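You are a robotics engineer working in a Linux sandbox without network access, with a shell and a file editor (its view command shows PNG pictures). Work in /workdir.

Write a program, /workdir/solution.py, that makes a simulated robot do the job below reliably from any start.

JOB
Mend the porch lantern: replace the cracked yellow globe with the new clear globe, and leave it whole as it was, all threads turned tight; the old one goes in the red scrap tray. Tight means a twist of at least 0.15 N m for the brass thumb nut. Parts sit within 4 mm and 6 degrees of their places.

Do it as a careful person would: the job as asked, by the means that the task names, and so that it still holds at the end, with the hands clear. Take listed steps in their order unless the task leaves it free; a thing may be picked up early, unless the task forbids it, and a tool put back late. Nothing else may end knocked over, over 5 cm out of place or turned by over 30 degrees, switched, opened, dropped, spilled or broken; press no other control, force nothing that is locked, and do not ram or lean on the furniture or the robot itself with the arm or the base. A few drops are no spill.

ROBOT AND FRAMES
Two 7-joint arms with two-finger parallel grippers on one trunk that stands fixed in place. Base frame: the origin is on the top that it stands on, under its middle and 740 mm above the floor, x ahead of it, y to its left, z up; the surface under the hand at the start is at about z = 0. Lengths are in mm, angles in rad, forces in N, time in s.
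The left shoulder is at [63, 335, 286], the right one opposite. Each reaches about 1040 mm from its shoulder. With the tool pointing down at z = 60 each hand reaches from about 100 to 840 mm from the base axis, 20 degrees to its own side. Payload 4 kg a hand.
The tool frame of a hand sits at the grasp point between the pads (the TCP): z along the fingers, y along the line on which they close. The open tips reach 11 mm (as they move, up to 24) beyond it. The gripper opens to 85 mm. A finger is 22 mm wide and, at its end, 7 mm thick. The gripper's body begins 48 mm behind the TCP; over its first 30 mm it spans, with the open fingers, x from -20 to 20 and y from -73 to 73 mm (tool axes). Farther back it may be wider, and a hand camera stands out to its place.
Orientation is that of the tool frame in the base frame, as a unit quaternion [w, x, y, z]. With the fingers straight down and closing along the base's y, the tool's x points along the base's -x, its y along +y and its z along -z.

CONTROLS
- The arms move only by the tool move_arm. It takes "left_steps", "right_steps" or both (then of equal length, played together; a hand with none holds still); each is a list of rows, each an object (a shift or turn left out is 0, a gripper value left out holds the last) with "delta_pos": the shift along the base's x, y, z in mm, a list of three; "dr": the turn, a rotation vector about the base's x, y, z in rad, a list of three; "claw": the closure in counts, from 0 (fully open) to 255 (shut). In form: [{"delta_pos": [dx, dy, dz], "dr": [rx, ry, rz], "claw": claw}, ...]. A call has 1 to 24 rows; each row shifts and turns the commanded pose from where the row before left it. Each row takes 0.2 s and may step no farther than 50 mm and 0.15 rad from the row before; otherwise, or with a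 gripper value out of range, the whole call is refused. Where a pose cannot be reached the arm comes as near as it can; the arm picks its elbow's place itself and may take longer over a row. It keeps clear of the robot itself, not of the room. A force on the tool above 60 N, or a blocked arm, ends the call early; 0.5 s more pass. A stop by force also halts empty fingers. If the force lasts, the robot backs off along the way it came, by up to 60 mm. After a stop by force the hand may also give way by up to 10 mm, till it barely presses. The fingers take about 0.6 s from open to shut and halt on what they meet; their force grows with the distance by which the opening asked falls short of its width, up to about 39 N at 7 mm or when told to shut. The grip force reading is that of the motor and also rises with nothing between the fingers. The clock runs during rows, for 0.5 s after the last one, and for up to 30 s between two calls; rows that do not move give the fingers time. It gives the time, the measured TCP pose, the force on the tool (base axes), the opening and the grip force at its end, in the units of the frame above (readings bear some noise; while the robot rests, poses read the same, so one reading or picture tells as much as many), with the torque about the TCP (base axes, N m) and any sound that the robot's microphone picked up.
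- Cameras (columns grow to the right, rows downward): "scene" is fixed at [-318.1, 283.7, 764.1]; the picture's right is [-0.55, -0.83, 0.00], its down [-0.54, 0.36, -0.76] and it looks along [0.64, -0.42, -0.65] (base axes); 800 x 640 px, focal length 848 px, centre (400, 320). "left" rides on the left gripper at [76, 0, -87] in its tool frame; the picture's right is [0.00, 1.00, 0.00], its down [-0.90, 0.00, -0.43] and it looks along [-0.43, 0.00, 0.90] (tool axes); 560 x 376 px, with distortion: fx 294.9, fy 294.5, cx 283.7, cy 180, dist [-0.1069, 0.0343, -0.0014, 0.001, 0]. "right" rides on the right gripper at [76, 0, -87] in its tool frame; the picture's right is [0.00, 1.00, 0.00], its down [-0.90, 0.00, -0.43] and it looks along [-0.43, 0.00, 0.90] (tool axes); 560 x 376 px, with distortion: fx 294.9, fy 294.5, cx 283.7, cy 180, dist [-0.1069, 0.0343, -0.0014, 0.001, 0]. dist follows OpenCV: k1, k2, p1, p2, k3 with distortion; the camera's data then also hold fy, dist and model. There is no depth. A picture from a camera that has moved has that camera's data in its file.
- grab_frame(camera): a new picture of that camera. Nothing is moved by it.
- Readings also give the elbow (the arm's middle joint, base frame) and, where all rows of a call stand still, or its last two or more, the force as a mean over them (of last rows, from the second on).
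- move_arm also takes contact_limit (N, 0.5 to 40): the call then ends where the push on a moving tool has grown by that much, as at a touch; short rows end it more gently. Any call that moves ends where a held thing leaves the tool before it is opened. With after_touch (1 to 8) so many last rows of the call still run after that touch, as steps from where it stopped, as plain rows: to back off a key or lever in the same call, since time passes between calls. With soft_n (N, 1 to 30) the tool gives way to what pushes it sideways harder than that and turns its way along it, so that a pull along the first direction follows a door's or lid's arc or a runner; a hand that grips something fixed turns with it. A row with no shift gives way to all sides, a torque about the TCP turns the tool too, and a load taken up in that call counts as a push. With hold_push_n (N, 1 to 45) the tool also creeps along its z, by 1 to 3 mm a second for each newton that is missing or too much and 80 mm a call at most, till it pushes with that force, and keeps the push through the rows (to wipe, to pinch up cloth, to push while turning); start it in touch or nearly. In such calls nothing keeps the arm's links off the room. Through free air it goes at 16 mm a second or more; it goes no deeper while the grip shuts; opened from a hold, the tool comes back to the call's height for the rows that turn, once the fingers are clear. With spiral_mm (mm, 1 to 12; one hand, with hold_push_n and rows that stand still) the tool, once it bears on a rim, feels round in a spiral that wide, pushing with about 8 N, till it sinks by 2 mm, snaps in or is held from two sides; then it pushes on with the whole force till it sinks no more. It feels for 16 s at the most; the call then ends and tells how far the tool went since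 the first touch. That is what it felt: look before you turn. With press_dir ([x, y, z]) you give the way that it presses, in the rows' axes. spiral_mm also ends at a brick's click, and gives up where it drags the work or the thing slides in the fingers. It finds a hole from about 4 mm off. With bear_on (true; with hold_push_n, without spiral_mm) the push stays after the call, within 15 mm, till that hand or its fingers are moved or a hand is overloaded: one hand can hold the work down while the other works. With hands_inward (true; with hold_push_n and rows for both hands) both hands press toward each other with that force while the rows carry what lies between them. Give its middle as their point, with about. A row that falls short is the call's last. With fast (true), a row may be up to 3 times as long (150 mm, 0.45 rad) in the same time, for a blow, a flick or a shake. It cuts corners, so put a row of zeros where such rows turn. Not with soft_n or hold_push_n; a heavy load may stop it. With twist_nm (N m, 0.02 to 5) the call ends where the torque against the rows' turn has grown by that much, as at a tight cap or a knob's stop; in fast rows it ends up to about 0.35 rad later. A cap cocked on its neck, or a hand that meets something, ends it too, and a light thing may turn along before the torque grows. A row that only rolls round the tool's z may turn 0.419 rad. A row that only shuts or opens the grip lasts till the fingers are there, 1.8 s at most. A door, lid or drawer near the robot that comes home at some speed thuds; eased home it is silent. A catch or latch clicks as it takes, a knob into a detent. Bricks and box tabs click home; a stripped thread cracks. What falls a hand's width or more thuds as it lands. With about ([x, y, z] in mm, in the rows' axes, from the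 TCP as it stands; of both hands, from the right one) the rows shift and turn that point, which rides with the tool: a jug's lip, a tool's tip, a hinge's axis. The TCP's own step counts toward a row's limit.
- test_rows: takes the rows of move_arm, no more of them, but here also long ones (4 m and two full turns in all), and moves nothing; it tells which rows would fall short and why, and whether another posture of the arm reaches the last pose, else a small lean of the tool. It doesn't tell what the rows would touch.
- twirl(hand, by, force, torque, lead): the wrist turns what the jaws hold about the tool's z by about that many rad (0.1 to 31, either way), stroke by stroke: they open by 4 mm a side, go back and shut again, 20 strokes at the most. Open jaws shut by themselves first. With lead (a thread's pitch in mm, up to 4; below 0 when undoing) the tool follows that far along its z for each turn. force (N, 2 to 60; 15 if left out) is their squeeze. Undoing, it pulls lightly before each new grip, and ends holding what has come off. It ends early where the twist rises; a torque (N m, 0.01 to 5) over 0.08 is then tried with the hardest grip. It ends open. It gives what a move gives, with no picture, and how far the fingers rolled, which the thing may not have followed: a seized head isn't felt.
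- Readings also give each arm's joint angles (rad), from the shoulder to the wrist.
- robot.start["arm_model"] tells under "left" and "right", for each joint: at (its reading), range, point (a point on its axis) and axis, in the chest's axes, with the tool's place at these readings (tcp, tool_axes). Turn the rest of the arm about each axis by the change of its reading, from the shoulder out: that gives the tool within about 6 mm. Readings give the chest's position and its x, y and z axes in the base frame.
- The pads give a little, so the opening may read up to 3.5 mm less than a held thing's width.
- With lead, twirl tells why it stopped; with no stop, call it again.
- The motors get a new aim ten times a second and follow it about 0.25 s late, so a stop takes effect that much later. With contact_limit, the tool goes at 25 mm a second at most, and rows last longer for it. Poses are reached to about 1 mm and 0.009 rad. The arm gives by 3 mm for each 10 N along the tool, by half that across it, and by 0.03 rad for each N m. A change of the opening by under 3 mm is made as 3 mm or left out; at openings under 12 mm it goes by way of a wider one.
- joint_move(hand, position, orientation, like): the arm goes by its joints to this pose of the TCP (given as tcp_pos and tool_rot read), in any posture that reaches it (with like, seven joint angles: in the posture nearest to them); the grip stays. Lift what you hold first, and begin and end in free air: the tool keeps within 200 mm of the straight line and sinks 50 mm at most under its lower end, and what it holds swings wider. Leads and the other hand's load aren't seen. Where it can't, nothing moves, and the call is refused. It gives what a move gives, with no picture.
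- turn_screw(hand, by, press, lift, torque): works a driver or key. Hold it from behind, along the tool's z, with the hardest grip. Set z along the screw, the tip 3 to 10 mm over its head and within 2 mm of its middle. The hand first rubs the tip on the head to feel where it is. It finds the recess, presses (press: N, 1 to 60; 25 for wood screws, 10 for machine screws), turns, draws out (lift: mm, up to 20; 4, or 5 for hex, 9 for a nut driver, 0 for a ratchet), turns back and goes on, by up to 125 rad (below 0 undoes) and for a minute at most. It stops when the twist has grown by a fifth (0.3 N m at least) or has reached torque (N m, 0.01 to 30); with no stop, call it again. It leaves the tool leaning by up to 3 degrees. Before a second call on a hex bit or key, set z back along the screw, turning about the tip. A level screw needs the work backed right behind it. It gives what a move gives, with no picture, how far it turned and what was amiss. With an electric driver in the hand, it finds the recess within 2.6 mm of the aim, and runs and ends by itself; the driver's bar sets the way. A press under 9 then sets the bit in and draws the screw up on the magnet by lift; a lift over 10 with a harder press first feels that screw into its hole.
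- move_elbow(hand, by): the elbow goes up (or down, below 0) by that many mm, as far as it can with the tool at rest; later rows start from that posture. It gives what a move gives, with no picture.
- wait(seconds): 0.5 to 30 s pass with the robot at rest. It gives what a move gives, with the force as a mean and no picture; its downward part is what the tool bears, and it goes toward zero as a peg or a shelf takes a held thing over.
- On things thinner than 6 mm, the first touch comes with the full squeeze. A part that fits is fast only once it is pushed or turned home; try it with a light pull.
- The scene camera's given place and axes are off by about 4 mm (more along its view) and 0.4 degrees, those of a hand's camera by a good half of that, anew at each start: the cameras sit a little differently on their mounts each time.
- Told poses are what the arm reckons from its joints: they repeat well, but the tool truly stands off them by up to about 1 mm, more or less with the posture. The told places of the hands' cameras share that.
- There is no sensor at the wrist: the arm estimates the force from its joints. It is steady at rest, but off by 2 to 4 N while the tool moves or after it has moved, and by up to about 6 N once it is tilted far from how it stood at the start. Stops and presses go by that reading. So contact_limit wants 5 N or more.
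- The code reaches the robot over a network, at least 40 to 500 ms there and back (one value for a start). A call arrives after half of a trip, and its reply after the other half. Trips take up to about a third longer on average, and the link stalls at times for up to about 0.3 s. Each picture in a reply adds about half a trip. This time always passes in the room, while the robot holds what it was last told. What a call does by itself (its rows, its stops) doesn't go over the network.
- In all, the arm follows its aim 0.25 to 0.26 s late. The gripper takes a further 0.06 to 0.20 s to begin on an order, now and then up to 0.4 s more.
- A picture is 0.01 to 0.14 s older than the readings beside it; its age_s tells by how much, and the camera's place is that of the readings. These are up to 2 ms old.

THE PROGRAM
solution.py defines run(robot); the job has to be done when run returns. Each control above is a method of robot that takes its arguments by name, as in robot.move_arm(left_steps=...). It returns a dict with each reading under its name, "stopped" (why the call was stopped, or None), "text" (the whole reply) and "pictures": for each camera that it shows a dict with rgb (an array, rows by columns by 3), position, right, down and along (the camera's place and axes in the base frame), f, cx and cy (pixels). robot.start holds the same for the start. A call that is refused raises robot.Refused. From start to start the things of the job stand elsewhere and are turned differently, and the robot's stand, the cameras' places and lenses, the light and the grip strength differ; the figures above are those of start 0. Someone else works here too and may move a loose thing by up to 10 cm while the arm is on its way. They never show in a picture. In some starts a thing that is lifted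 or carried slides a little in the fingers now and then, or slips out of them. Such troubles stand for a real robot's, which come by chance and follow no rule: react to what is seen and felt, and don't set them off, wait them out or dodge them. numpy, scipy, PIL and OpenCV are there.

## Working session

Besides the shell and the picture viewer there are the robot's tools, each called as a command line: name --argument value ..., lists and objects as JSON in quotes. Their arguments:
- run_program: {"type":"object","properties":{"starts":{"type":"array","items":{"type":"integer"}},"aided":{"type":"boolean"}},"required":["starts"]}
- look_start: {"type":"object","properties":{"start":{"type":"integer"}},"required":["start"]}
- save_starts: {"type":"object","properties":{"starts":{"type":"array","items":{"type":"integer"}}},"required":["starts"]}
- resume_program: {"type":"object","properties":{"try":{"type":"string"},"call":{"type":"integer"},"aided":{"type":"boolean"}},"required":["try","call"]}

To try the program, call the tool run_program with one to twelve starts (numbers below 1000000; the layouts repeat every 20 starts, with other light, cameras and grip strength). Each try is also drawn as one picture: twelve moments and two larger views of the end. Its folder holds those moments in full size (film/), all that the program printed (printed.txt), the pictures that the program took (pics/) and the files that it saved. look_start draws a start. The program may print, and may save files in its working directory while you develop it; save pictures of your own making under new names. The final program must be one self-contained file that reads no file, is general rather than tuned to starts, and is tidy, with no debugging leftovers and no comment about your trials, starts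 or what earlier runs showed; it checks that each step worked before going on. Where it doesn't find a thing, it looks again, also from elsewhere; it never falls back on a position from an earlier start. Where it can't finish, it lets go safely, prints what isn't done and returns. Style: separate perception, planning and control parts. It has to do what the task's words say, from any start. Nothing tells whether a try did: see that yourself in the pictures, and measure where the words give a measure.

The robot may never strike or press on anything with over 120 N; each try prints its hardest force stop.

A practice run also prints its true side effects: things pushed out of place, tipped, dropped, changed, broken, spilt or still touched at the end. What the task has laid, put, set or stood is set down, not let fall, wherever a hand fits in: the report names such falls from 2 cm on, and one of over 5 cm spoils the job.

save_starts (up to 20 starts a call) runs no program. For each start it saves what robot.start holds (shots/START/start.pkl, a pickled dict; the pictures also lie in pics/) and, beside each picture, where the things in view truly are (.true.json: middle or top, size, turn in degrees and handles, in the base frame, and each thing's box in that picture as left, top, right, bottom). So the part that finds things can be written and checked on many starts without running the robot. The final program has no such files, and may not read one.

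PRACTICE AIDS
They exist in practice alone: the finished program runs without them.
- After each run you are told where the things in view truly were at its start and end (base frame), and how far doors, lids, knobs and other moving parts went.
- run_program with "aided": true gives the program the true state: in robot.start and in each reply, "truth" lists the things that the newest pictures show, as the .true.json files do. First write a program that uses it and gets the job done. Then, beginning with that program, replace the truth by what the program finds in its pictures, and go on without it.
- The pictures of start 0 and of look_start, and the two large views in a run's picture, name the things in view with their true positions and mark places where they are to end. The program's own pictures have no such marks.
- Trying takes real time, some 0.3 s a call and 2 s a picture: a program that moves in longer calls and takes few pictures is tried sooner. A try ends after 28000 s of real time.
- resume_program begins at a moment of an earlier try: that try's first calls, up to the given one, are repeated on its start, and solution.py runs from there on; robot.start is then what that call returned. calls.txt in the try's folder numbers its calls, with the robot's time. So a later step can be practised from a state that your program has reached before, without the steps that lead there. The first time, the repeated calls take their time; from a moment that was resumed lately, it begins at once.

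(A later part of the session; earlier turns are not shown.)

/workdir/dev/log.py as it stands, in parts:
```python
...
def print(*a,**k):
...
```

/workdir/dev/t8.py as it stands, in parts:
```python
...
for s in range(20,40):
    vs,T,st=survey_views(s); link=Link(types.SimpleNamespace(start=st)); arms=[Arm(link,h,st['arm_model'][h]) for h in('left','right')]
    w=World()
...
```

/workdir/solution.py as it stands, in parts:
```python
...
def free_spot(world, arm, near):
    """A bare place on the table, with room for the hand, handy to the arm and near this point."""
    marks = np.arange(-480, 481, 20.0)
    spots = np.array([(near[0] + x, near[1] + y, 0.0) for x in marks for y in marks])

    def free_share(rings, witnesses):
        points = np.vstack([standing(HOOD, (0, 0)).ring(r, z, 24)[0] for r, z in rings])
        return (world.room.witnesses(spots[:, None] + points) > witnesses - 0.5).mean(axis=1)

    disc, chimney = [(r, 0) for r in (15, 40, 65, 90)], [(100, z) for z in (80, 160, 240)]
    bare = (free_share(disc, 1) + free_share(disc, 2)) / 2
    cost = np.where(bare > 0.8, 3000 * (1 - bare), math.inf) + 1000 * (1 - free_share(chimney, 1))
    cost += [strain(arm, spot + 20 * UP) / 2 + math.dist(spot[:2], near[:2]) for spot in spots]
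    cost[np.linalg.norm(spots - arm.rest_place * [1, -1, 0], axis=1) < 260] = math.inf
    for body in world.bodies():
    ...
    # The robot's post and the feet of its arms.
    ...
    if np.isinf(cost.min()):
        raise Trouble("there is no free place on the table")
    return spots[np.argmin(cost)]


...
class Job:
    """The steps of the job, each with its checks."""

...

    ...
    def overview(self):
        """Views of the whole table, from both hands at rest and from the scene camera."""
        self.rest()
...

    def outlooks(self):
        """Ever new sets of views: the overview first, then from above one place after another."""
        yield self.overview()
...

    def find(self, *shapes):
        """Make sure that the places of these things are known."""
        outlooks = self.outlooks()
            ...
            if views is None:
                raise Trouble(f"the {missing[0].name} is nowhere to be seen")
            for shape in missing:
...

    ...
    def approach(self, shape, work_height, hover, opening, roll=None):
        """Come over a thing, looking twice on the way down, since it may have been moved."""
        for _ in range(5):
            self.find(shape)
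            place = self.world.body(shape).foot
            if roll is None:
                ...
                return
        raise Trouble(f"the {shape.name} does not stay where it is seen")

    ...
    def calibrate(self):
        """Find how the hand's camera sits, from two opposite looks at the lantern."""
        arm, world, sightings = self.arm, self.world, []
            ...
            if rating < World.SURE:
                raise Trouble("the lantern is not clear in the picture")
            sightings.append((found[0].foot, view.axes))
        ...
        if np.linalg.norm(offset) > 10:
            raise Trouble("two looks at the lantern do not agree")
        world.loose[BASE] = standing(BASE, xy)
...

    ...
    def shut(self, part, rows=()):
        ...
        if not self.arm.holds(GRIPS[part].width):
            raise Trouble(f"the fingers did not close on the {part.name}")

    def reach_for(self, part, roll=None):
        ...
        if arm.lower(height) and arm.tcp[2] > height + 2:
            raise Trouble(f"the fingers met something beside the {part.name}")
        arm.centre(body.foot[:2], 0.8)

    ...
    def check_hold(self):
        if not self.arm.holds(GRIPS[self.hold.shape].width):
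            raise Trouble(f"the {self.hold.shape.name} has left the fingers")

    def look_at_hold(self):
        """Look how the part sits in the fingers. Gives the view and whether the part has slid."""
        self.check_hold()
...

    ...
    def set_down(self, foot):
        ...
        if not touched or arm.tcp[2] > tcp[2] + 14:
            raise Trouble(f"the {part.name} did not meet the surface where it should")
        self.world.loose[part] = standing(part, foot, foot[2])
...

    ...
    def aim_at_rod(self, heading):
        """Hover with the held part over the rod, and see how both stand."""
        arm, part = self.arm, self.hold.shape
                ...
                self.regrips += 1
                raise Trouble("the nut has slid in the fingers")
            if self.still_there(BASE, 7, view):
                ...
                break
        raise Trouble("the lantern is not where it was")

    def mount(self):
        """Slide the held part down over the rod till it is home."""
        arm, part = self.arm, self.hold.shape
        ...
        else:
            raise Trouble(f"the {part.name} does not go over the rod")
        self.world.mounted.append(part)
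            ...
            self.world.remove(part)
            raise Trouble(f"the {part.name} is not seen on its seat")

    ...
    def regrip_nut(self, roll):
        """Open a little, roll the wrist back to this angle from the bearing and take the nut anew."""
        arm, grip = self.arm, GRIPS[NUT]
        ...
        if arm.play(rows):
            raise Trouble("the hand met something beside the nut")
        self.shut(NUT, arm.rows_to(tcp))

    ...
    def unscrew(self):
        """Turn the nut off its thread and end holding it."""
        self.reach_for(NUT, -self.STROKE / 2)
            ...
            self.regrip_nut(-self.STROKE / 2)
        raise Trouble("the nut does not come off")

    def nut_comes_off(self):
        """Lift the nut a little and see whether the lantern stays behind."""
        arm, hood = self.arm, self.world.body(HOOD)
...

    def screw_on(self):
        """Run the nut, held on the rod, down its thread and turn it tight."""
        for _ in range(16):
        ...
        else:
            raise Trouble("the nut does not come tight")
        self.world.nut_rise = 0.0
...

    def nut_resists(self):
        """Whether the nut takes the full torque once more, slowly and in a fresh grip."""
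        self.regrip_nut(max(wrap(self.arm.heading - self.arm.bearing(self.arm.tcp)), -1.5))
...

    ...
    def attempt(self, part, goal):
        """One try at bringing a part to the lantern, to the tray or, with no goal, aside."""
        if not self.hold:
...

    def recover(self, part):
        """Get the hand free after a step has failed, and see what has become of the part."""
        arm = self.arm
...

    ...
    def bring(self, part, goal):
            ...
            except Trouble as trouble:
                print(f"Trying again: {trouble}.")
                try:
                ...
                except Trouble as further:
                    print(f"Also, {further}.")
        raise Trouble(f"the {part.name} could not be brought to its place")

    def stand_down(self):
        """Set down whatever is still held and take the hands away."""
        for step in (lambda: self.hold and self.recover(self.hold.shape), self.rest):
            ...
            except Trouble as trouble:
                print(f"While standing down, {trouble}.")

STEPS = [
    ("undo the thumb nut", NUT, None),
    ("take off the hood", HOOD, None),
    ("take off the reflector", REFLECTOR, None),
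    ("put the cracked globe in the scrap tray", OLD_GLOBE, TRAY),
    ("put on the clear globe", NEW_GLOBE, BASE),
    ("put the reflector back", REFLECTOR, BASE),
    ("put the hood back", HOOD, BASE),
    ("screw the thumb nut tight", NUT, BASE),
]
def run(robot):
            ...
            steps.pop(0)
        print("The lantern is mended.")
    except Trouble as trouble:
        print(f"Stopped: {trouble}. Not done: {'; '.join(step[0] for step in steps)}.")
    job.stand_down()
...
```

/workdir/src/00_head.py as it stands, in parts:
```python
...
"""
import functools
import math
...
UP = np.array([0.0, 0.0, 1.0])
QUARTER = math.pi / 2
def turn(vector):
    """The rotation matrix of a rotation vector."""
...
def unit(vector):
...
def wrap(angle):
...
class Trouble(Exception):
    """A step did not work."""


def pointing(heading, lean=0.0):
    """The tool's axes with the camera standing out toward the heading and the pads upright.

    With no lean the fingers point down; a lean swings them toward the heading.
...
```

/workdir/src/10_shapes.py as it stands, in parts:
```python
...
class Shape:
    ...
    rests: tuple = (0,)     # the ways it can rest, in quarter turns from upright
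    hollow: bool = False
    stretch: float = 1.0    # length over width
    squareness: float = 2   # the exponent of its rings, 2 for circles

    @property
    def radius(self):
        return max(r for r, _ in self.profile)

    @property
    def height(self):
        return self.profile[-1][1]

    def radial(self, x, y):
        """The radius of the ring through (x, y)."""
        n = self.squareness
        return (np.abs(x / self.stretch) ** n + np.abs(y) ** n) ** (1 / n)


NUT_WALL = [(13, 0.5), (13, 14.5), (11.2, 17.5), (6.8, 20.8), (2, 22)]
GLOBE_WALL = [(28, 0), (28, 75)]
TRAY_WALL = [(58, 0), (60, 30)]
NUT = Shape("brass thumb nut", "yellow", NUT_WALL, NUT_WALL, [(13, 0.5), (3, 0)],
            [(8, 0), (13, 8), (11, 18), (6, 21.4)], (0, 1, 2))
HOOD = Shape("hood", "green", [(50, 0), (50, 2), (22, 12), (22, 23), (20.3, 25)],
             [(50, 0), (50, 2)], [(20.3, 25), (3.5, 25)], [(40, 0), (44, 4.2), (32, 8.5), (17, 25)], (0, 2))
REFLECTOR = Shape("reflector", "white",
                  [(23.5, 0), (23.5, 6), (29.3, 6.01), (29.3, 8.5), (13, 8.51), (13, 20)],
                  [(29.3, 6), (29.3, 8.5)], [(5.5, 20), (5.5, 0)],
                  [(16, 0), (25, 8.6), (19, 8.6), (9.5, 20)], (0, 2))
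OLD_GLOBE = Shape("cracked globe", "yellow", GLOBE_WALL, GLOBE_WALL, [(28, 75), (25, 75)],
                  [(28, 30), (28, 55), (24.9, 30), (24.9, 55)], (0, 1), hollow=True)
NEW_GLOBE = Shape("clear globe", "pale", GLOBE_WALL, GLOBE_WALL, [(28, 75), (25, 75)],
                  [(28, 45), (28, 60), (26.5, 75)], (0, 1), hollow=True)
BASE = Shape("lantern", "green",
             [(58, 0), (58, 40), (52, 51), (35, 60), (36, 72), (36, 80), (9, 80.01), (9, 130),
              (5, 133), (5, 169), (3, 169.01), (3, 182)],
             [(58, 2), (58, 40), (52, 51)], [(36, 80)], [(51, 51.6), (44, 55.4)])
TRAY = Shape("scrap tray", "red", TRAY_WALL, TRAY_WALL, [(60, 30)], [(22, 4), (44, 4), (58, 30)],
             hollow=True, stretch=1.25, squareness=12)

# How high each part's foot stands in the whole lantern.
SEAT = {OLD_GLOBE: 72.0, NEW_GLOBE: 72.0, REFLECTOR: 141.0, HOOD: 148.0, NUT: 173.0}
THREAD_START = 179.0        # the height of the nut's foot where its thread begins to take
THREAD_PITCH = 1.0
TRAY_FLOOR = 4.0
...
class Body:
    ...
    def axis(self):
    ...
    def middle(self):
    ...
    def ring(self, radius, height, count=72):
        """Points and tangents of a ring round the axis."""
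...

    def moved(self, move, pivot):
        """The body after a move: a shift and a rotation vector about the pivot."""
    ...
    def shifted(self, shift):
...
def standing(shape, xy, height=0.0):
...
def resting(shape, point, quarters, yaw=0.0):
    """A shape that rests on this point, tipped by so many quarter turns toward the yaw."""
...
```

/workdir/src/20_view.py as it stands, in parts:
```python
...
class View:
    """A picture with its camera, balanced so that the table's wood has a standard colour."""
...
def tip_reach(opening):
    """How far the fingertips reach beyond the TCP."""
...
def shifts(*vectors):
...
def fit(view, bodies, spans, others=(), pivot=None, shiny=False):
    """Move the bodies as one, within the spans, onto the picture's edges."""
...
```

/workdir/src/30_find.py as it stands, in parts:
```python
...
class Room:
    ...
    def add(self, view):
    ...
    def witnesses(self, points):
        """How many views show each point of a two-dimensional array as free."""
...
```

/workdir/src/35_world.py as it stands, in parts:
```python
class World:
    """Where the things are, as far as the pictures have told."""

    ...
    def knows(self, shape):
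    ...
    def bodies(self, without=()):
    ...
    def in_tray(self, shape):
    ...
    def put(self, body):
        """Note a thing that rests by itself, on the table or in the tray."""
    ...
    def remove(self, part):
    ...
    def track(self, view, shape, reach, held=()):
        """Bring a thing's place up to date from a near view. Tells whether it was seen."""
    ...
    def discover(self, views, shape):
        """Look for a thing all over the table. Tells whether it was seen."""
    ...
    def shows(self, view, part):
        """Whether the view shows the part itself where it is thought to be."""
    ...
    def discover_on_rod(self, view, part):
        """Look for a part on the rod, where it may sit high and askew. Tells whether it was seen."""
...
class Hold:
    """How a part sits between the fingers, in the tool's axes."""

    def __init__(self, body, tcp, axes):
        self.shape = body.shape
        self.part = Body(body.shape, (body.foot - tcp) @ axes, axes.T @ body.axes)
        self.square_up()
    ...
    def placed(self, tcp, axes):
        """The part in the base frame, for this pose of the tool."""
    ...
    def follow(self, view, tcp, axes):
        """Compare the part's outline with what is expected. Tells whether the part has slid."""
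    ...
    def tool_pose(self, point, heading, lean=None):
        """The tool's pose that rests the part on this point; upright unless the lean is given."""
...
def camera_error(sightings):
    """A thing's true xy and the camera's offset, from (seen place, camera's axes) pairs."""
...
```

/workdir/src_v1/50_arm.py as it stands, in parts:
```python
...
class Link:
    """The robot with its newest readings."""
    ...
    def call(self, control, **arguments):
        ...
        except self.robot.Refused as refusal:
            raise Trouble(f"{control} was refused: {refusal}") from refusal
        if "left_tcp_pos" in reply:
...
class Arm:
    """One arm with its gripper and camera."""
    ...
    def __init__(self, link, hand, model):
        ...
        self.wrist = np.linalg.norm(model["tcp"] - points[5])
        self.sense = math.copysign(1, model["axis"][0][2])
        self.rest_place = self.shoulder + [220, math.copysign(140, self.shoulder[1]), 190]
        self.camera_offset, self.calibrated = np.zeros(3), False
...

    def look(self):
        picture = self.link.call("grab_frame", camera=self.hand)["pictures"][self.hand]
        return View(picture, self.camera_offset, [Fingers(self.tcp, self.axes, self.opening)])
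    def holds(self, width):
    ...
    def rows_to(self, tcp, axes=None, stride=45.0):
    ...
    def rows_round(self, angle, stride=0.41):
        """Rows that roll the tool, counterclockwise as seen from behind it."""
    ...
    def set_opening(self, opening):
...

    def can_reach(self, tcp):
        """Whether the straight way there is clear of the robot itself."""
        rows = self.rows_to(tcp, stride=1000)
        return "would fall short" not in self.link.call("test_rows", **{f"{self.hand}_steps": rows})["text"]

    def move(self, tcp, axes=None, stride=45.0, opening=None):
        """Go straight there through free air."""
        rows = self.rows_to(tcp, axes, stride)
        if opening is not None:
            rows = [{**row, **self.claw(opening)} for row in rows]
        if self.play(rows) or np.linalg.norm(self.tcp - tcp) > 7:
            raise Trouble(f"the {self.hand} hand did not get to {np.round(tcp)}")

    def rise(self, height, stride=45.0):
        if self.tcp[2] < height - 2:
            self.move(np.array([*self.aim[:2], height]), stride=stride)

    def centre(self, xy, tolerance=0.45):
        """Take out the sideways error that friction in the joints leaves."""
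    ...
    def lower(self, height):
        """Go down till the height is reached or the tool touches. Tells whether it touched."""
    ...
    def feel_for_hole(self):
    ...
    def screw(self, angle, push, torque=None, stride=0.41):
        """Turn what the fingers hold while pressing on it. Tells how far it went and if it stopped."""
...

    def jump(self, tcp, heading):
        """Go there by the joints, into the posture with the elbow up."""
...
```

```bash
cd /workdir && cat > src/40_plan.py <<'E'
# ======================================================================================
# Planning
# ======================================================================================

@dataclass(frozen=True)
class Grip:
    tips: float             # the fingertips' height over the part's lowest point
    width: float
    squeeze: float = 0.0    # the opening asked
    lean: float = 0.0       # the tool's best lean

    @property
    def height(self):
        """The TCP's height over the part's lowest point."""
        return self.tips + tip_reach(self.width)

    @property
    def opening(self):
        return self.width + 20


GRIPS = {NUT: Grip(4, 26), HOOD: Grip(13, 44), REFLECTOR: Grip(9.5, 26),
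         OLD_GLOBE: Grip(50, 56, 51.5), NEW_GLOBE: Grip(50, 56, 51.5)}
# A fallen part is taken with the hand leaning back, and righted by leaning it forward.
FALLEN_GRIPS = {NUT: Grip(2.5, 26, lean=-0.5), REFLECTOR: Grip(3, 58.5, lean=-0.7),
                OLD_GLOBE: Grip(14, 56, 51.5, -0.5), NEW_GLOBE: Grip(14, 56, 51.5, -0.5)}
LEANS = (-0.7, -0.5, -0.25, 0.0, 0.25, 0.5)
MOST_LEAN = 1.2             # beyond it the wrist would meet the table
CLEAR_HEIGHT = 285.0        # nothing on the table stands as high
OVER_ROD = 200.0            # the height at which a part clears the lantern
LANTERN_HOVER = 250.0       # the TCP's height for a close look at the lantern


@dataclass
class Stance:
    """A pose of the tool for work at some place."""
    tcp: np.ndarray
    heading: float
    lean: float = 0.0
    cost: float = 0.0

    @property
    def axes(self):
        return pointing(self.heading, self.lean)


def hand_points(opening):
    """Points on the hand in the tool's axes, in three shells: its skin and two margins."""
    finger = opening / 2 + 11
    skin = [(x * depth, side * y, z) for side in (-1, 1) for x in (-1, 1)
            for depth, y, z in ((10, finger, 18), (10, finger + 6, -5), (14, 70, -30), (20, 73, -50),
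                                (20, 73, -75))]
    skin += [(48 * math.cos(a), 48 * math.sin(a), z) for a in np.arange(8) * math.tau / 8
             for z in (-95, -150, -220, -300)]
    skin += [(x, y, z) for x, z in ((70, -62), (100, -75), (100, -115)) for y in (-25, 0, 25)]
    skin = np.array(skin)
    return np.array([skin + margin * unit(skin * [1, 1, 0]) for margin in (3, 15, 32)])


def crowding(world, stance, opening, target):
    """How near the hand would come to things other than the target; infinite if it would touch."""
    points = stance.tcp + hand_points(opening) @ stance.axes.T
    known = np.zeros(points.shape[:2], bool)
    for body in world.bodies([*world.group(target), target]):
        known |= body.blocks(points)
    if known[0].any():
        return math.inf
    unseen = (world.room.witnesses(points) < 0.5) & (points[..., 2] < CLEAR_HEIGHT) & (points[..., 2] > 0)
    unseen &= np.linalg.norm((points - stance.tcp)[..., :2], axis=-1) > 62
    return float((unseen + 3.0 * known).sum(axis=1) @ [1.0, 0.3, 0.1])


def ranked(world, arm, stances, opening, target, roll):
    """The stances that the arm can take, those first that have room and are near the wrist's roll."""
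    fit_ones = [s for s in stances if all(arm.posture(s.tcp + lift * UP, s.axes) for lift in (0, 90))]
    for stance in fit_ones:
        stance.cost += crowding(world, stance, opening, target)
        stance.cost += 0.7 * abs(wrap(stance.heading - arm.bearing(stance.tcp)) - roll)
    return sorted((s for s in fit_ones if s.cost < 45), key=lambda s: s.cost)


def headings_at(arm, point):
    return arm.bearing(point) + np.arange(-11, 12) * 0.25


def grip_for(body):
    grip = (FALLEN_GRIPS if body.quarters else GRIPS).get(body.shape)
    if grip is None:
        raise Trouble(f"the {body.shape.name} lies upside down")
    return grip


def grasp(body, heading, lean):
    """The stance that brings the pads to the body's sides."""
    grip = grip_for(body)
    tips = np.array([*body.middle[:2], body.bottom + grip.tips + 11 * abs(math.sin(lean))])
    tips += 1.5 * pointing(heading)[:, 0] * (body.quarters > 0)
    tcp = tips - tip_reach(grip.width) * pointing(heading, lean)[:, 2]
    return Stance(tcp, heading, lean, 25 * abs(lean - grip.lean))


def grasps(world, arm, part, roll):
    """The stances for taking a part, the best first. One on its side is taken along its axis."""
    body = world.body(part)
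    headings = headings_at(arm, body.middle)
    if body.quarters == 1:
        yaw = math.atan2(body.axis[1], body.axis[0])
        headings = [yaw, yaw + math.pi] if part.hollow else [yaw, yaw - 0.2, yaw + 0.2]
    leans = [0.0] if part in world.mounted else LEANS
    stances = [grasp(body, heading, lean) for heading in headings for lean in leans]
    return ranked(world, arm, stances, grip_for(body).opening, part, roll)


def placings(world, arm, hold, point, target, lean=None):
    """The stances for resting the held part on a point, the best first."""
    lean = hold.lean if lean is None else lean
    stances = [Stance(hold.tool_pose(point, heading, lean)[0], heading, lean)
               for heading in headings_at(arm, point)]
    return ranked(world, arm, stances, hold.grip.opening, target, arm.roll)


def nearest_upright(hold):
    """The lean that sets the held part down as near to upright as the wrist allows, and its rest."""
    for quarters in hold.shape.rests:
        lean = hold.lean - quarters * QUARTER
        if lean < MOST_LEAN + hold.shape.rights_from:
            return min(lean, MOST_LEAN), quarters
    raise Trouble(f"the {hold.shape.name} cannot be set down as it is held")


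def strain(arm, tcp):
    """How awkward it is for the arm to work at this point with the fingers down."""
    if not all(arm.posture(tcp + lift * UP, pointing(arm.bearing(tcp))) for lift in (0, 90)):
        return 1000.0
    out = math.dist(tcp[:2], arm.shoulder[:2])
    return abs(out - 400) + 6 * max(0, 290 - out)


def within_reach(arm, tcp, axes):
    """The point itself, or else the nearest one in line with the shoulder that the arm can reach."""
    outward = unit((tcp - arm.shoulder) * [1, 1, 0])
    points = (tcp + distance * outward for distance in sorted(range(-300, 200, 10), key=abs))
    return next((point for point in points if arm.posture(point, axes)), tcp)


def carry_height(world, arm, goal):
    """How high a part has to be carried on the way to the goal."""
    way = np.array([arm.on_way_to(goal, share) for share in np.linspace(0, 1, 12)]) * [1, 1, 0]
    rim = standing(HOOD, (0, 0)).ring(60, OVER_ROD, 12)[0]
    free = world.room.witnesses(way[:, None] + rim) > 0.5
    return OVER_ROD if free.mean() > 0.96 else CLEAR_HEIGHT


def free_spots(world, arm, near):
    """Bare places on the table, with room for the hand, handy to the arm and near this point."""
    marks = np.arange(-480, 481, 20.0)
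    spots = np.array([(near[0] + x, near[1] + y, 0.0) for x in marks for y in marks])

    def free_share(rings, witnesses):
        points = np.vstack([standing(HOOD, (0, 0)).ring(r, z, 24)[0] for r, z in rings])
        return (world.room.witnesses(spots[:, None] + points) > witnesses - 0.5).mean(axis=1)

    def distance(xy):
        return np.linalg.norm(spots[:, :2] - xy[:2], axis=1)

    disc, chimney = [(r, 0) for r in (15, 40, 65, 90)], [(100, z) for z in (80, 160, 240)]
    bare = (free_share(disc, 1) + free_share(disc, 2)) / 2
    cost = distance(near) + 3000 * (1 - bare) + 1000 * (1 - free_share(chimney, 1))
    usable = (bare > 0.8) & (spots[:, 0] > arm.shoulder[0]) & (distance(arm.shoulder) > 280)
    usable &= distance(arm.rest_place * [1, -1, 0]) > 260
    for body in world.bodies():
        usable &= body.gap(spots + UP) > (125 if body.shape.height > 40 else 85)
    for fixture in world.fixtures:
        usable &= distance(fixture) > 180
    cost[usable] += [strain(arm, spot + 20 * UP) / 2 for spot in spots[usable]]
    # The floor may look like the table, so keep to the part that is known to carry things.
    carried = np.vstack([world.fixtures, *(body.foot[:2] for body in world.bodies())])
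    beyond = spots[:, :2] - np.clip(spots[:, :2], carried.min(axis=0), carried.max(axis=0))
    cost += np.abs(beyond) @ [8.0, 1.5]
    while usable.any():
        spot = spots[usable][np.argmin(cost[usable])]
        usable &= distance(spot) > 70
        yield spot


E
python3 - <<'E'
def sub(f,old,new,n=1):
    s=open(f).read(); assert s.count(old)>=1,(f,old); open(f,'w').write(s.replace(old,new) if n==0 else s.replace(old,new,n))
def cut(f,a,b,new):
    s=open(f).read(); i=s.index(a); j=s.index(b,i) if b else len(s); open(f,'w').write(s[:i]+new+s[j:])
f='src/10_shapes.py'
sub(f,'''    hollow: bool = False
''','''    rights_from: float = 0  # the tilt from which it drops back to upright
    hollow: bool = False
''')
sub(f,'(0, 1, 2))','(0, 1, 2), 0.55)')
sub(f,'(17, 25)], (0, 2))','(17, 25)],\n             (0, 2), 1.1)')
sub(f,'(9.5, 20)], (0, 2))','(9.5, 20)], (0, 2), 1.3)')
sub(f,'(0, 1), hollow','(0, 1), 0.25, hollow',0)
sub(f,'''    def moved(self''','''    def blocks(self, points):
        """Which points lie in the room that the body takes up; the tray is open."""
        gap = self.gap(points)
        if self.shape is TRAY:
            return (gap < 0) & (self.gap(points * [1, 1, 0] + 15 * UP) > -9)
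        return gap < 0

    def moved(self''')
f='src/35_world.py'
sub(f,'''    def __init__(self, body, tcp, axes):
        self.shape = body.shape
''','''    def __init__(self, body, grip, tcp, axes):
        self.shape, self.grip = body.shape, grip
''')
f='src/50_arm.py'
sub(f,'''        self.sense = math.copysign(1, model["axis"][0][2])
''','''        self.limits = np.array(model["range"]) + [0.07, -0.07]
''')
cut(f,'''    @property
    def heading''','    def look(self)','''    @property
    def heading(self):
        return math.atan2(self.aim_axes[0, 1], -self.aim_axes[1, 1])

    @property
    def lean(self):
        return math.asin(np.clip(self.aim_axes[2, 0], -1, 1))

    @property
    def roll(self):
        """The heading, counted from the bearing."""
        return wrap(self.heading - self.bearing(self.aim))

    def bearing(self, point):
        return math.atan2(point[1] - self.shoulder[1], point[0] - self.shoulder[0])

    def on_way_to(self, goal, share):
        """A point on the arc round the shoulder along which the TCP would go to the goal."""
        bearing, out, height = np.array([
            (self.bearing(end), math.dist(end[:2], self.shoulder[:2]), end[2]) for end in (self.aim, goal)
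        ]).T @ [1 - share, share]
        return np.array([*self.shoulder[:2] + out * pointing(bearing)[:2, 0], height])

    def posture(self, tcp, axes):
        """The joint angles with the elbow straight up, or None."""
        wrist = tcp - self.wrist * axes[:, 2]
        out, rise = math.dist(wrist[:2], self.shoulder[:2]), wrist[2] - self.shoulder[2]
        a, b = self.upper_arm, self.forearm
        cosine = (out * out + rise * rise - a * a - b * b) / (2 * a * b)
        if not -1 < cosine < math.cos(0.35) or out < 200 or math.dist(tcp[:2], self.shoulder[:2]) < 110:
            return None
        bearing, elbow = self.bearing(wrist), math.acos(cosine)
        shoulder = math.atan2(out, rise) - math.atan2(b * math.sin(elbow), a + b * cosine)
        hand = turn([0, -shoulder - elbow, 0]) @ turn(-bearing * UP) @ axes
        twist = wrap(2 * math.atan2(hand[1, 2], hand[0, 2])) / 2
        hand = turn(-twist * UP) @ hand
        bend, roll = math.atan2(hand[0, 2], hand[2, 2]), math.atan2(-hand[1, 0], -hand[1, 1])
        angles = [-bearing, shoulder, 0.0, elbow, twist, bend, roll]
        return angles if ((self.limits[:, 0] < angles) & (angles < self.limits[:, 1])).all() else None

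''')
cut(f,'    def can_reach','    def rise','''    def can_reach(self, tcp):
        """Whether the straight way there is clear of the robot itself."""
        reply = self.link.call("test_rows", **{f"{self.hand}_steps": self.rows_to(tcp, stride=1000)})
        return "would fall short" not in reply["text"]

    def move(self, tcp, axes=None, stride=45.0, opening=None):
        """Go straight there through free air."""
        claw = {} if opening is None else self.claw(opening)
        for _ in range(2):
            if self.play([{**row, **claw} for row in self.rows_to(tcp, axes, stride)]):
                raise Trouble(f"the {self.hand} hand was stopped ({self.link.readings['stopped']})")
            if math.dist(self.tcp, tcp) < 3:
                return
        raise Trouble(f"the {self.hand} hand did not get to {np.round(tcp)}")

''')
cut(f,'    def jump',None,'''    def jump(self, tcp, axes):
        """Go there by the joints, into the posture with the elbow up."""
        like = self.posture(tcp, axes)
        if like is None:
            raise Trouble(f"the {self.hand} hand cannot reach {np.round(tcp)}")
        orientation = np.roll(Rotation.from_matrix(axes).as_quat(), 1).tolist()
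        for share in (0, 1 / 3, 1 / 2, 1):
            try:
                reply = self.link.call("joint_move", hand=self.hand, position=[float(v) for v in tcp],
                                       orientation=orientation, like=[float(v) for v in like])
                break
            except Refusal:
                self.ease_toward(tcp, axes, share)
        else:
            return
        self.aim, self.aim_axes = np.array(tcp, float), axes
        if reply["stopped"] or math.dist(self.tcp, tcp) > 7:
            self.aim, self.aim_axes = self.tcp, self.axes
            raise Trouble(f"the {self.hand} hand was stopped ({reply['stopped']})")

    def ease_toward(self, tcp, axes, share):
        """Where the joints find no way: raise the elbow and go a share of the way by rows."""
        with contextlib.suppress(Refusal):
            self.link.call("move_elbow", hand=self.hand, by=300)
        point = self.on_way_to(tcp, share)
        goal_roll = wrap(math.atan2(axes[0, 1], -axes[1, 1]) - self.bearing(tcp))
        roll, lean = np.array([[self.roll, goal_roll], [self.lean, math.asin(axes[2, 0])]]) @ [1 - share, share]
        self.move(point, pointing(self.bearing(point) + roll, lean))

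    def rest(self):
        """Go out of the way, with the camera looking over the table."""
        if math.dist(self.tcp, self.rest_place) > 10:
            self.jump(self.rest_place, pointing(math.copysign(1.25, self.shoulder[1])))

    def make_way(self):
        """Hold the hand high up, so that the other one can work below it."""
        aloft = self.shoulder + [510, math.copysign(110, self.shoulder[1]), 500]
        if math.dist(self.tcp, aloft) > 10:
            self.jump(aloft, pointing(self.bearing(aloft), 1.4))


''')
sub(f,'raise Trouble(f"{control} was refused','raise Refusal(f"{control} was refused')
f='src/00_head.py'
sub(f,'import functools','import contextlib\nimport functools')
sub(f,'''    """A step did not work."""
''','''    """A step did not work."""


class Refusal(Trouble):
    """The robot refused a call."""
''')
E
cat > src/60_job.py <<'E'
class Job:
    """The steps of the job, each with its checks."""

    STROKE = 5.4            # one turn of the wrist, centred on the arm's bearing
    PUSH = 12.0             # presses the lantern on the table so that it does not turn along
    TORQUE = 0.3            # twice what counts as tight
    # The foot's height from which a part has to be exactly over the rod, and how high over its
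    # seat it may seem to stop when it is home.
    THREADING = {NEW_GLOBE: (88, 4.5), REFLECTOR: (178, 4.5), HOOD: (166, 4.5), NUT: (186, 7.7)}

    def __init__(self, robot):
        self.link = Link(robot)
        self.arms = [Arm(self.link, hand, robot.start["arm_model"][hand]) for hand in ("left", "right")]
        self.world = World(np.array([(0, 0), *(arm.shoulder[:2] for arm in self.arms)]))
        self.arm = None         # the arm at work
        self.hold = None
        self.fitted = set()     # the parts that have been put back and checked
        self.regrips = 0        # how often the nut has been taken anew
        self.misses = 0         # how often the fingers have missed the present part

    # ---- Getting about ----

    def held(self):
        return [self.hold.placed(self.arm.tcp, self.arm.axes)] if self.hold else []

    def use(self, arm):
        if arm is not self.arm:
            self.rest()
            self.arm = arm

    def rest(self):
        if self.arm and math.dist(self.arm.tcp, self.arm.rest_place) > 10:
            self.arm.rise(CLEAR_HEIGHT + 70)
            self.arm.rest()

    def travel(self, point, heading, lean=0.0):
        """Go to above a point, high enough to pass over everything on the way."""
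        arm, axes = self.arm, pointing(heading, lean)
        height = CLEAR_HEIGHT + 25
        if self.hold:
            upright = max(abs(lean), abs(arm.lean), abs(self.hold.lean)) < 0.2
            height = carry_height(self.world, arm, point) if upright else CLEAR_HEIGHT
            height += self.hold.grip.height
        goal = within_reach(arm, np.array([*point[:2], height]), axes)
        for other in self.arms:
            nearness = min(math.dist(other.rest_place[:2], (goal - back * axes[:, 2])[:2])
                           for back in (0, arm.wrist))
            if other is not arm and nearness < 240:
                other.make_way()
        arm.rise(height)
        if math.dist(goal, arm.aim) > 40 or np.abs(axes - arm.aim_axes).max() > 0.1:
            arm.jump(goal, axes)

    def go_over(self, stances):
        """Travel to above the first of the stances that the arm can go down into."""
        tried = []
        for stance in stances:
            if len(tried) < 4 and all(np.abs(stance.axes - other.axes).max() > 0.4 for other in tried):
                tried.append(stance)
                self.travel(stance.tcp, stance.heading, stance.lean)
                if self.arm.can_reach(stance.tcp):
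                    return stance
        raise Trouble(f"the {self.arm.hand} hand has no room there")

    # ---- Finding things ----

    def overview(self):
        """Views of the whole table, from both hands at rest and from the scene camera."""
        self.rest()
        for arm in self.arms:
            arm.rest()
        scene = self.link.call("grab_frame", camera="scene")["pictures"]["scene"]
        return [View(scene)] + [arm.look() for arm in self.arms]

    def outlooks(self):
        """Ever new sets of views: the overview first, then from above one place after another."""
        yield self.overview()
        for y in (-150, 150, -400, 400):
            if not self.hold:
                self.use(min(self.arms, key=lambda arm: abs(arm.shoulder[1] - y)))
            views = []
            for roll in (-0.8, 0.8):
                self.travel(np.array([330, y, 0]), self.arm.bearing((330, y)) + roll)
                views.append(self.arm.look())
            yield views

    def find(self, *shapes):
        """Make sure that the places of these things are known."""
        outlooks = self.outlooks()
        while missing := [shape for shape in shapes if not self.world.knows(shape)]:
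            views = next(outlooks, None)
            if views is None:
                raise Trouble(f"the {missing[0].name} is nowhere to be seen")
            for shape in missing:
                if not self.world.knows(shape):
                    self.world.discover(views, shape)

    def survey(self):
        views = self.overview()
        for view in views + [View(self.link.robot.start["pictures"][arm.hand]) for arm in self.arms]:
            self.world.room.add(view)
        for shape in (BASE, TRAY, NEW_GLOBE):
            self.world.discover(views, shape)
        self.find(BASE, TRAY, NEW_GLOBE)

    def still_there(self, shape, reach, view=None):
        """Look at a thing anew. Tells whether it is within reach of where it was, and rests alike."""
        before = self.world.body(shape)
        if not self.world.track(view or self.arm.look(), shape, reach, self.held()):
            return False
        now = self.world.body(shape)
        return math.dist(before.middle, now.middle) < 1.5 * reach and before.quarters == now.quarters

    def approach(self, shape, plan, opening=None):
        """Come over a thing, looking twice on the way down, since it may have been moved.

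        The plan gives the stances for the work there, from where the thing is thought to be.
        """
        arm = self.arm
        for _ in range(5):
            self.find(shape)
            self.use(arm)
            place = self.world.body(shape).middle
            heading = next((s.heading for s in plan() if not s.lean), arm.bearing(place))
            self.travel(place, heading)
            if not self.still_there(shape, 22):
                continue
            stance = self.go_over(plan())
            hover = LANTERN_HOVER if self.world.group(shape)[0] is BASE else stance.tcp[2] + 65
            hover += 55 * (shape is TRAY)
            arm.move(np.array([*stance.tcp[:2], hover]), stance.axes, opening=opening)
            if self.still_there(shape, 7):
                return stance
        raise Trouble(f"the {shape.name} does not stay where it is seen")

    def over_lantern(self, roll):
        """The stance just above the rod, with the wrist at this roll."""
        place = self.world.body(BASE).foot + LANTERN_HOVER * UP
        return [Stance(place, self.arm.bearing(place) + roll)]

    def calibrate(self):
        """Find how the hand's camera sits, from two opposite looks at the lantern."""
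        arm, world, sightings = self.arm, self.world, []
        self.approach(BASE, lambda: self.over_lantern(math.pi - self.STROKE / 2), 60)
        group = world.group(BASE)
        for second in (False, True):
            if second:
                arm.jump(arm.aim, pointing(arm.heading - math.pi))
            view = arm.look()
            found, rating = fit(view, [world.body(shape) for shape in group],
                                shifts(*np.diag([11, 11, 7])), world.bodies(group))
            if rating < World.SURE:
                raise Trouble("the lantern is not clear in the picture")
            sightings.append((found[0].foot, view.axes))
        xy, offset = camera_error(sightings)
        if np.linalg.norm(offset) > 10:
            raise Trouble("two looks at the lantern do not agree")
        world.put(standing(BASE, xy))
        arm.camera_offset, arm.calibrated = offset, True

    # ---- Taking and putting ----

    def shut(self, part, grip, rows=()):
        self.arm.play([*rows, self.arm.claw(grip.squeeze)])
        if not self.arm.holds(grip.width):
            self.misses += 1
            raise Trouble(f"the fingers did not close on the {part.name}")

    def reach_for(self, part, roll=None):
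        """Bring the open fingers down round a part and close them; on the rod, at this roll."""
        arm, world = self.arm, self.world

        def plan():
            if roll is not None:
                return self.over_lantern(roll)
            return grasps(world, arm, part, self.STROKE / 2 if part is NUT else 0.0)

        stance = self.approach(part, plan, grip_for(world.body(part)).opening)
        body = world.body(part)
        if body.quarters == 1:
            # Go by the axis as it is now seen, in the sense nearer to the hand's heading.
            yaw = math.atan2(body.axis[1], body.axis[0])
            stance.heading += np.clip(wrap(2 * (yaw - stance.heading)) / 2, -0.15, 0.15)
            world.put(resting(part, body.middle, 1, stance.heading))
        stance, grip = grasp(body, stance.heading, stance.lean), grip_for(body)
        top = max(body.middle[2] * 2 - body.bottom, BASE.height * (part in world.mounted))
        arm.move(np.array([*stance.tcp[:2], top + 32]), stance.axes, opening=grip.opening)
        if arm.lower(stance.tcp[2]) and arm.tcp[2] > stance.tcp[2] + 2.5:
            raise Trouble(f"the fingers met something beside the {part.name}")
        arm.centre(stance.tcp[:2], 0.8)
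        self.shut(part, grip)

    def take_hold(self, part):
        body = self.world.body(part)
        self.hold = Hold(body, grip_for(body), self.arm.tcp, self.arm.axes)
        self.world.remove(part)

    def pick(self, part):
        on_lantern = part in self.world.mounted
        if part is NUT and on_lantern:
            self.unscrew()
        else:
            self.reach_for(part)
            self.take_hold(part)
        self.arm.rise(self.hold.grip.height + (OVER_ROD if on_lantern else 30), stride=12)
        self.check_hold()

    def check_hold(self):
        if not self.arm.holds(self.hold.grip.width):
            raise Trouble(f"the {self.hold.shape.name} has left the fingers")

    def look_at_hold(self):
        """Look how the part sits in the fingers. Gives the view and whether the part has slid."""
        self.check_hold()
        view = self.arm.look()
        return view, self.hold.follow(view, self.arm.tcp, self.arm.axes)

    def let_go(self, hover):
        grip, self.hold = self.hold.grip, None
        self.arm.set_opening(grip.opening)
        self.arm.rise(self.arm.tcp[2] + 12, stride=6)
        self.arm.rise(hover)

    def set_down(self, point):
        """From above it, rest the held part on this point and see that it stays there."""
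        arm, part = self.arm, self.hold.shape
        self.look_at_hold()
        lean, quarters = nearest_upright(self.hold)
        tcp, axes = self.hold.tool_pose(point, arm.heading, lean)
        arm.move(tcp + (45 if point[2] else 25) * UP, axes)
        for _ in range(2):
            touched = arm.lower(tcp[2] - 10)
            self.check_hold()
            if arm.tcp[2] < tcp[2] + 2.5:
                break
        if not touched or arm.tcp[2] > tcp[2] + 14:
            raise Trouble(f"the {part.name} did not meet the surface where it should")
        self.world.put(resting(part, point, quarters, arm.heading))
        self.let_go(tcp[2] + 65)
        if not self.world.track(arm.look(), part, 12):
            raise Trouble(f"the {part.name} is not seen where it was put")

    def park(self):
        """Set the held part down on a free place, as near to upright as can be."""
        near = self.world.body(BASE).foot if self.world.knows(BASE) else self.arm.tcp
        lean, _ = nearest_upright(self.hold)
        for spot in free_spots(self.world, self.arm, near):
            stances = placings(self.world, self.arm, self.hold, spot, self.hold.shape, lean)
            if stances and stances[0].cost < 8:
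                self.go_over(stances)
                return self.set_down(spot)
        raise Trouble("there is no free place on the table")

    def scrap(self):
        def floor():
            return self.world.body(TRAY).foot + TRAY_FLOOR * UP

        self.approach(TRAY, lambda: placings(self.world, self.arm, self.hold, floor(), TRAY))
        self.set_down(floor())

    def aim_at_rod(self, heading):
        """Hover with the held part over the rod, and see how both stand."""
        arm, part = self.arm, self.hold.shape
        aside = pointing(heading)[:, 0] * (-40 if part is HOOD else 0)
        for _ in range(4):
            arm.move(*self.hold.tool_pose(self.world.body(BASE).foot + OVER_ROD * UP + aside, heading))
            view, slid = self.look_at_hold()
            if slid and part is NUT and self.regrips < 2:
                self.regrips += 1
                raise Trouble("the nut has slid in the fingers")
            if self.still_there(BASE, 7, view):
                arm.move(*self.hold.tool_pose(self.world.body(BASE).foot + (OVER_ROD - 6) * UP, heading))
                return
            if not self.world.knows(BASE):
                break
        raise Trouble("the lantern is not where it was")

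    def mount(self):
        """Slide the held part down over the rod till it is home."""
        arm, world, part = self.arm, self.world, self.hold.shape
        narrow, play = self.THREADING[part]
        self.find(BASE)
        if part is NUT:
            stances = self.over_lantern(self.STROKE / 2)
        else:
            stances = placings(world, arm, self.hold, world.body(BASE).foot + SEAT[part] * UP, BASE)
        heading = self.go_over(stances).heading
        for _ in range(2 if part is NUT else 3):
            self.aim_at_rod(heading)
            tcp, _ = self.hold.tool_pose(world.body(BASE).foot + SEAT[part] * UP, heading)
            if not arm.lower(tcp[2] - SEAT[part] + narrow):
                arm.centre(tcp[:2])
            touched = arm.lower(tcp[2] - 5)
            for _ in range(2):
                self.check_hold()
                if touched and arm.tcp[2] > tcp[2] + play:
                    arm.feel_for_hole()
            self.check_hold()
            if touched and arm.tcp[2] < tcp[2] + play:
                break
            arm.rise(tcp[2] - SEAT[part] + OVER_ROD, stride=12)
        else:
            raise Trouble(f"the {part.name} does not go over the rod")
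        if part is NUT:
            self.hold = None
            world.mount(NUT, THREAD_START - SEAT[NUT])
            return self.screw_on()
        world.mount(part)
        self.let_go(LANTERN_HOVER)
        self.check_fitted(part)

    def check_fitted(self, part):
        view = self.arm.look()
        if not (self.still_there(BASE, 7, view) and self.world.shows(view, part)):
            raise Trouble(f"the {part.name} is not seen on its seat")
        self.fitted.add(part)

    # ---- The thread ----

    def regrip_nut(self, roll):
        """Open a little, roll the wrist back to this angle from the bearing and take the nut anew."""
        arm, grip = self.arm, GRIPS[NUT]
        tcp = self.world.body(NUT).foot + grip.height * UP
        rows = [arm.claw(grip.width + 10), *arm.rows_to(tcp + 1.5 * UP), *arm.rows_round(roll - arm.roll)]
        if arm.play(rows):
            raise Trouble("the hand met something beside the nut")
        self.shut(NUT, grip, arm.rows_to(tcp))

    def turn_nut(self, angle, torque=None, stride=0.41):
        turned, stopped = self.arm.screw(angle, self.PUSH, torque, stride)
        rise = self.world.rise + math.copysign(turned, angle) / math.tau * THREAD_PITCH
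        self.world.rise = float(np.clip(rise, 0, THREAD_START - SEAT[NUT]))
        return turned, stopped

    def unscrew(self):
        """Turn the nut off its thread and end holding it."""
        self.reach_for(NUT, -self.STROKE / 2)
        to_go = (THREAD_START - SEAT[NUT] - self.world.rise) / THREAD_PITCH * math.tau + 3.5
        for _ in range(14):
            to_go -= self.turn_nut(self.STROKE)[0]
            if to_go < 0 and self.nut_comes_off():
                return
            self.regrip_nut(-self.STROKE / 2)
        raise Trouble("the nut does not come off")

    def nut_comes_off(self):
        """Lift the nut a little and see whether the lantern stays behind."""
        arm, hood = self.arm, self.world.body(HOOD)
        low, rise = arm.tcp[2], self.world.rise
        self.take_hold(NUT)
        arm.rise(low + 9, stride=4)
        self.check_hold()
        spans = shifts([4, 0, 0], [0, 4, 0], [0, 0, 6])
        (seen,), _ = fit(arm.look(), [hood.shifted(4 * UP)], spans, self.held())
        if seen.foot[2] < hood.foot[2] + 4:
            return True
        arm.lower(low)
        self.hold = None
        self.world.mount(NUT, rise)
        return False

    def screw_on(self):
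        """Run the nut, held on the rod, down its thread and turn it tight."""
        for _ in range(16):
            stopped = self.turn_nut(-self.STROKE, self.TORQUE)[1]
            if stopped and self.nut_resists():
                if self.world.rise < 2:
                    break
                # It binds too early, so it sits askew: back it off and begin anew.
                self.regrip_nut(-self.STROKE / 2)
                self.turn_nut(self.STROKE)
            self.regrip_nut(self.STROKE / 2)
        else:
            raise Trouble("the nut does not come tight")
        self.world.rise = 0.0
        self.arm.set_opening(GRIPS[NUT].opening)
        self.arm.rise(LANTERN_HOVER, stride=15)
        self.check_fitted(NUT)

    def nut_resists(self):
        """Whether the nut takes the full torque once more, slowly and in a fresh grip."""
        self.regrip_nut(max(self.arm.roll, -1.5))
        return self.turn_nut(-0.6, self.TORQUE, stride=0.04)[1]

    # ---- The order of things ----

    def is_done(self, part, goal):
        if goal is BASE:
            return part in self.fitted
        return part in self.world.loose and self.world.in_tray(part) == (goal is TRAY)

    def work_point(self, part, goal):
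        """About where the TCP has to go to bring a part to the tray or to the lantern."""
        foot = self.world.body(TRAY).foot if goal is TRAY else self.world.body(BASE).foot + SEAT[part] * UP
        return foot + GRIPS[part].height * UP

    def handiest_arm(self, part, goal):
        body = self.world.body(part)

        def cost(arm):
            stances = grasps(self.world, arm, part, 0.0)
            if not stances:
                return math.inf
            taking = min(strain(arm, body.middle + 20 * UP), 500) + 10 * stances[0].cost
            return max(taking, strain(arm, self.work_point(part, goal))) + 120 * (arm is not self.arm)

        costs = [cost(arm) for arm in self.arms]
        if math.isinf(min(costs)):
            self.world.ruled_out.append(self.world.loose.pop(self.world.group(part)[0]))
            raise Trouble(f"no hand gets at the {part.name}")
        return self.arms[np.argmin(costs)]

    def attempt(self, part, goal):
        """One try at bringing a part to the lantern, to the tray or, with no goal, aside."""
        if not self.hold:
            self.find(BASE, part, goal or BASE)
            if self.is_done(part, goal):
                return None
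            self.use(self.handiest_arm(part, goal))
            if not self.arm.calibrated:
                self.calibrate()
            if part is NUT and goal is BASE and part in self.world.mounted:
                self.reach_for(NUT, self.STROKE / 2)
                return self.screw_on()
            self.pick(part)
        # A part that is held aslant, or by an arm that falls short of the goal, is parked first.
        aslant = abs(self.hold.lean) > (0.1 if part is NUT else 0.35)
        if goal is None or aslant or strain(self.arm, self.work_point(part, goal)) >= 1000:
            return self.park()
        return self.mount() if goal is BASE else self.scrap()

    def recover(self, part):
        """Get the hand free after a step has failed, and see what has become of the part."""
        arm, world = self.arm, self.world
        if self.hold and arm.holds(self.hold.grip.width):
            arm.rise(OVER_ROD + self.hold.grip.height, stride=12)
            self.park()
            return
        lost, self.hold = self.hold, None
        at_rod = world.knows(BASE) and math.dist(arm.tcp[:2], world.body(BASE).foot[:2]) < 60
        world.fallen.add(part)
        arm.set_opening(max(arm.opening, GRIPS[part].opening))
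        arm.rise(min(arm.tcp[2] + 40, CLEAR_HEIGHT), stride=12)
        arm.rise(CLEAR_HEIGHT + 25)
        if part not in world.loose and (lost or at_rod):
            world.remove(part)
            if at_rod and self.misses < 2:
                self.travel(world.body(BASE).foot, arm.heading)
                arm.move(world.body(BASE).foot + (LANTERN_HOVER + 15) * UP)
                world.discover_on_rod(arm.look(), part)

    def bring(self, part, goal):
        self.misses = 0
        for _ in range(12):
            try:
                self.attempt(part, goal)
            except Trouble as trouble:
                print(f"Trying again: {trouble}.")
                try:
                    self.recover(part)
                except Trouble as further:
                    print(f"Also, {further}.")
            if self.is_done(part, goal):
                return
        raise Trouble(f"the {part.name} could not be brought to its place")

    def stand_down(self):
        """Set down whatever is still held and take the hands away."""
        steps = [lambda: self.hold and self.recover(self.hold.shape), self.rest]
        for step in steps + [arm.rest for arm in self.arms]:
            try:
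                step()
            except Trouble as trouble:
                print(f"While standing down, {trouble}.")


STEPS = [
    ("undo the thumb nut", NUT, None),
    ("take off the hood", HOOD, None),
    ("take off the reflector", REFLECTOR, None),
    ("put the cracked globe in the scrap tray", OLD_GLOBE, TRAY),
    ("put on the clear globe", NEW_GLOBE, BASE),
    ("put the reflector back", REFLECTOR, BASE),
    ("put the hood back", HOOD, BASE),
    ("screw the thumb nut tight", NUT, BASE),
]


def run(robot):
    job, steps = Job(robot), list(STEPS)
    try:
        job.survey()
        while steps:
            job.bring(*steps[0][1:])
            steps.pop(0)
        print("The lantern is mended.")
    except Trouble as trouble:
        print(f"Stopped: {trouble}. Not done: {'; '.join(step[0] for step in steps)}.")
    job.stand_down()
E
python3 dev/chk.py | grep -v "unused local"
```

```text
long 528 109 for bodies, surety in search(views, guess, TABLE_R
long 530 110 doubted = any(b.shape is group[0] and math.dist(b.
long 676 106 unseen = (world.room.witnesses(points) < 0.5) & (p
long 867 106 (self.bearing(end), math.dist(end[:2], self.should
long 998 112 roll, lean = np.array([[self.roll, goal_roll], [se
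long 1336 106 rows = [arm.claw(grip.width + 10), *arm.rows_to(tc
long 1406 107 foot = self.world.body(TRAY).foot if goal is TRAY 
1512 lines
```

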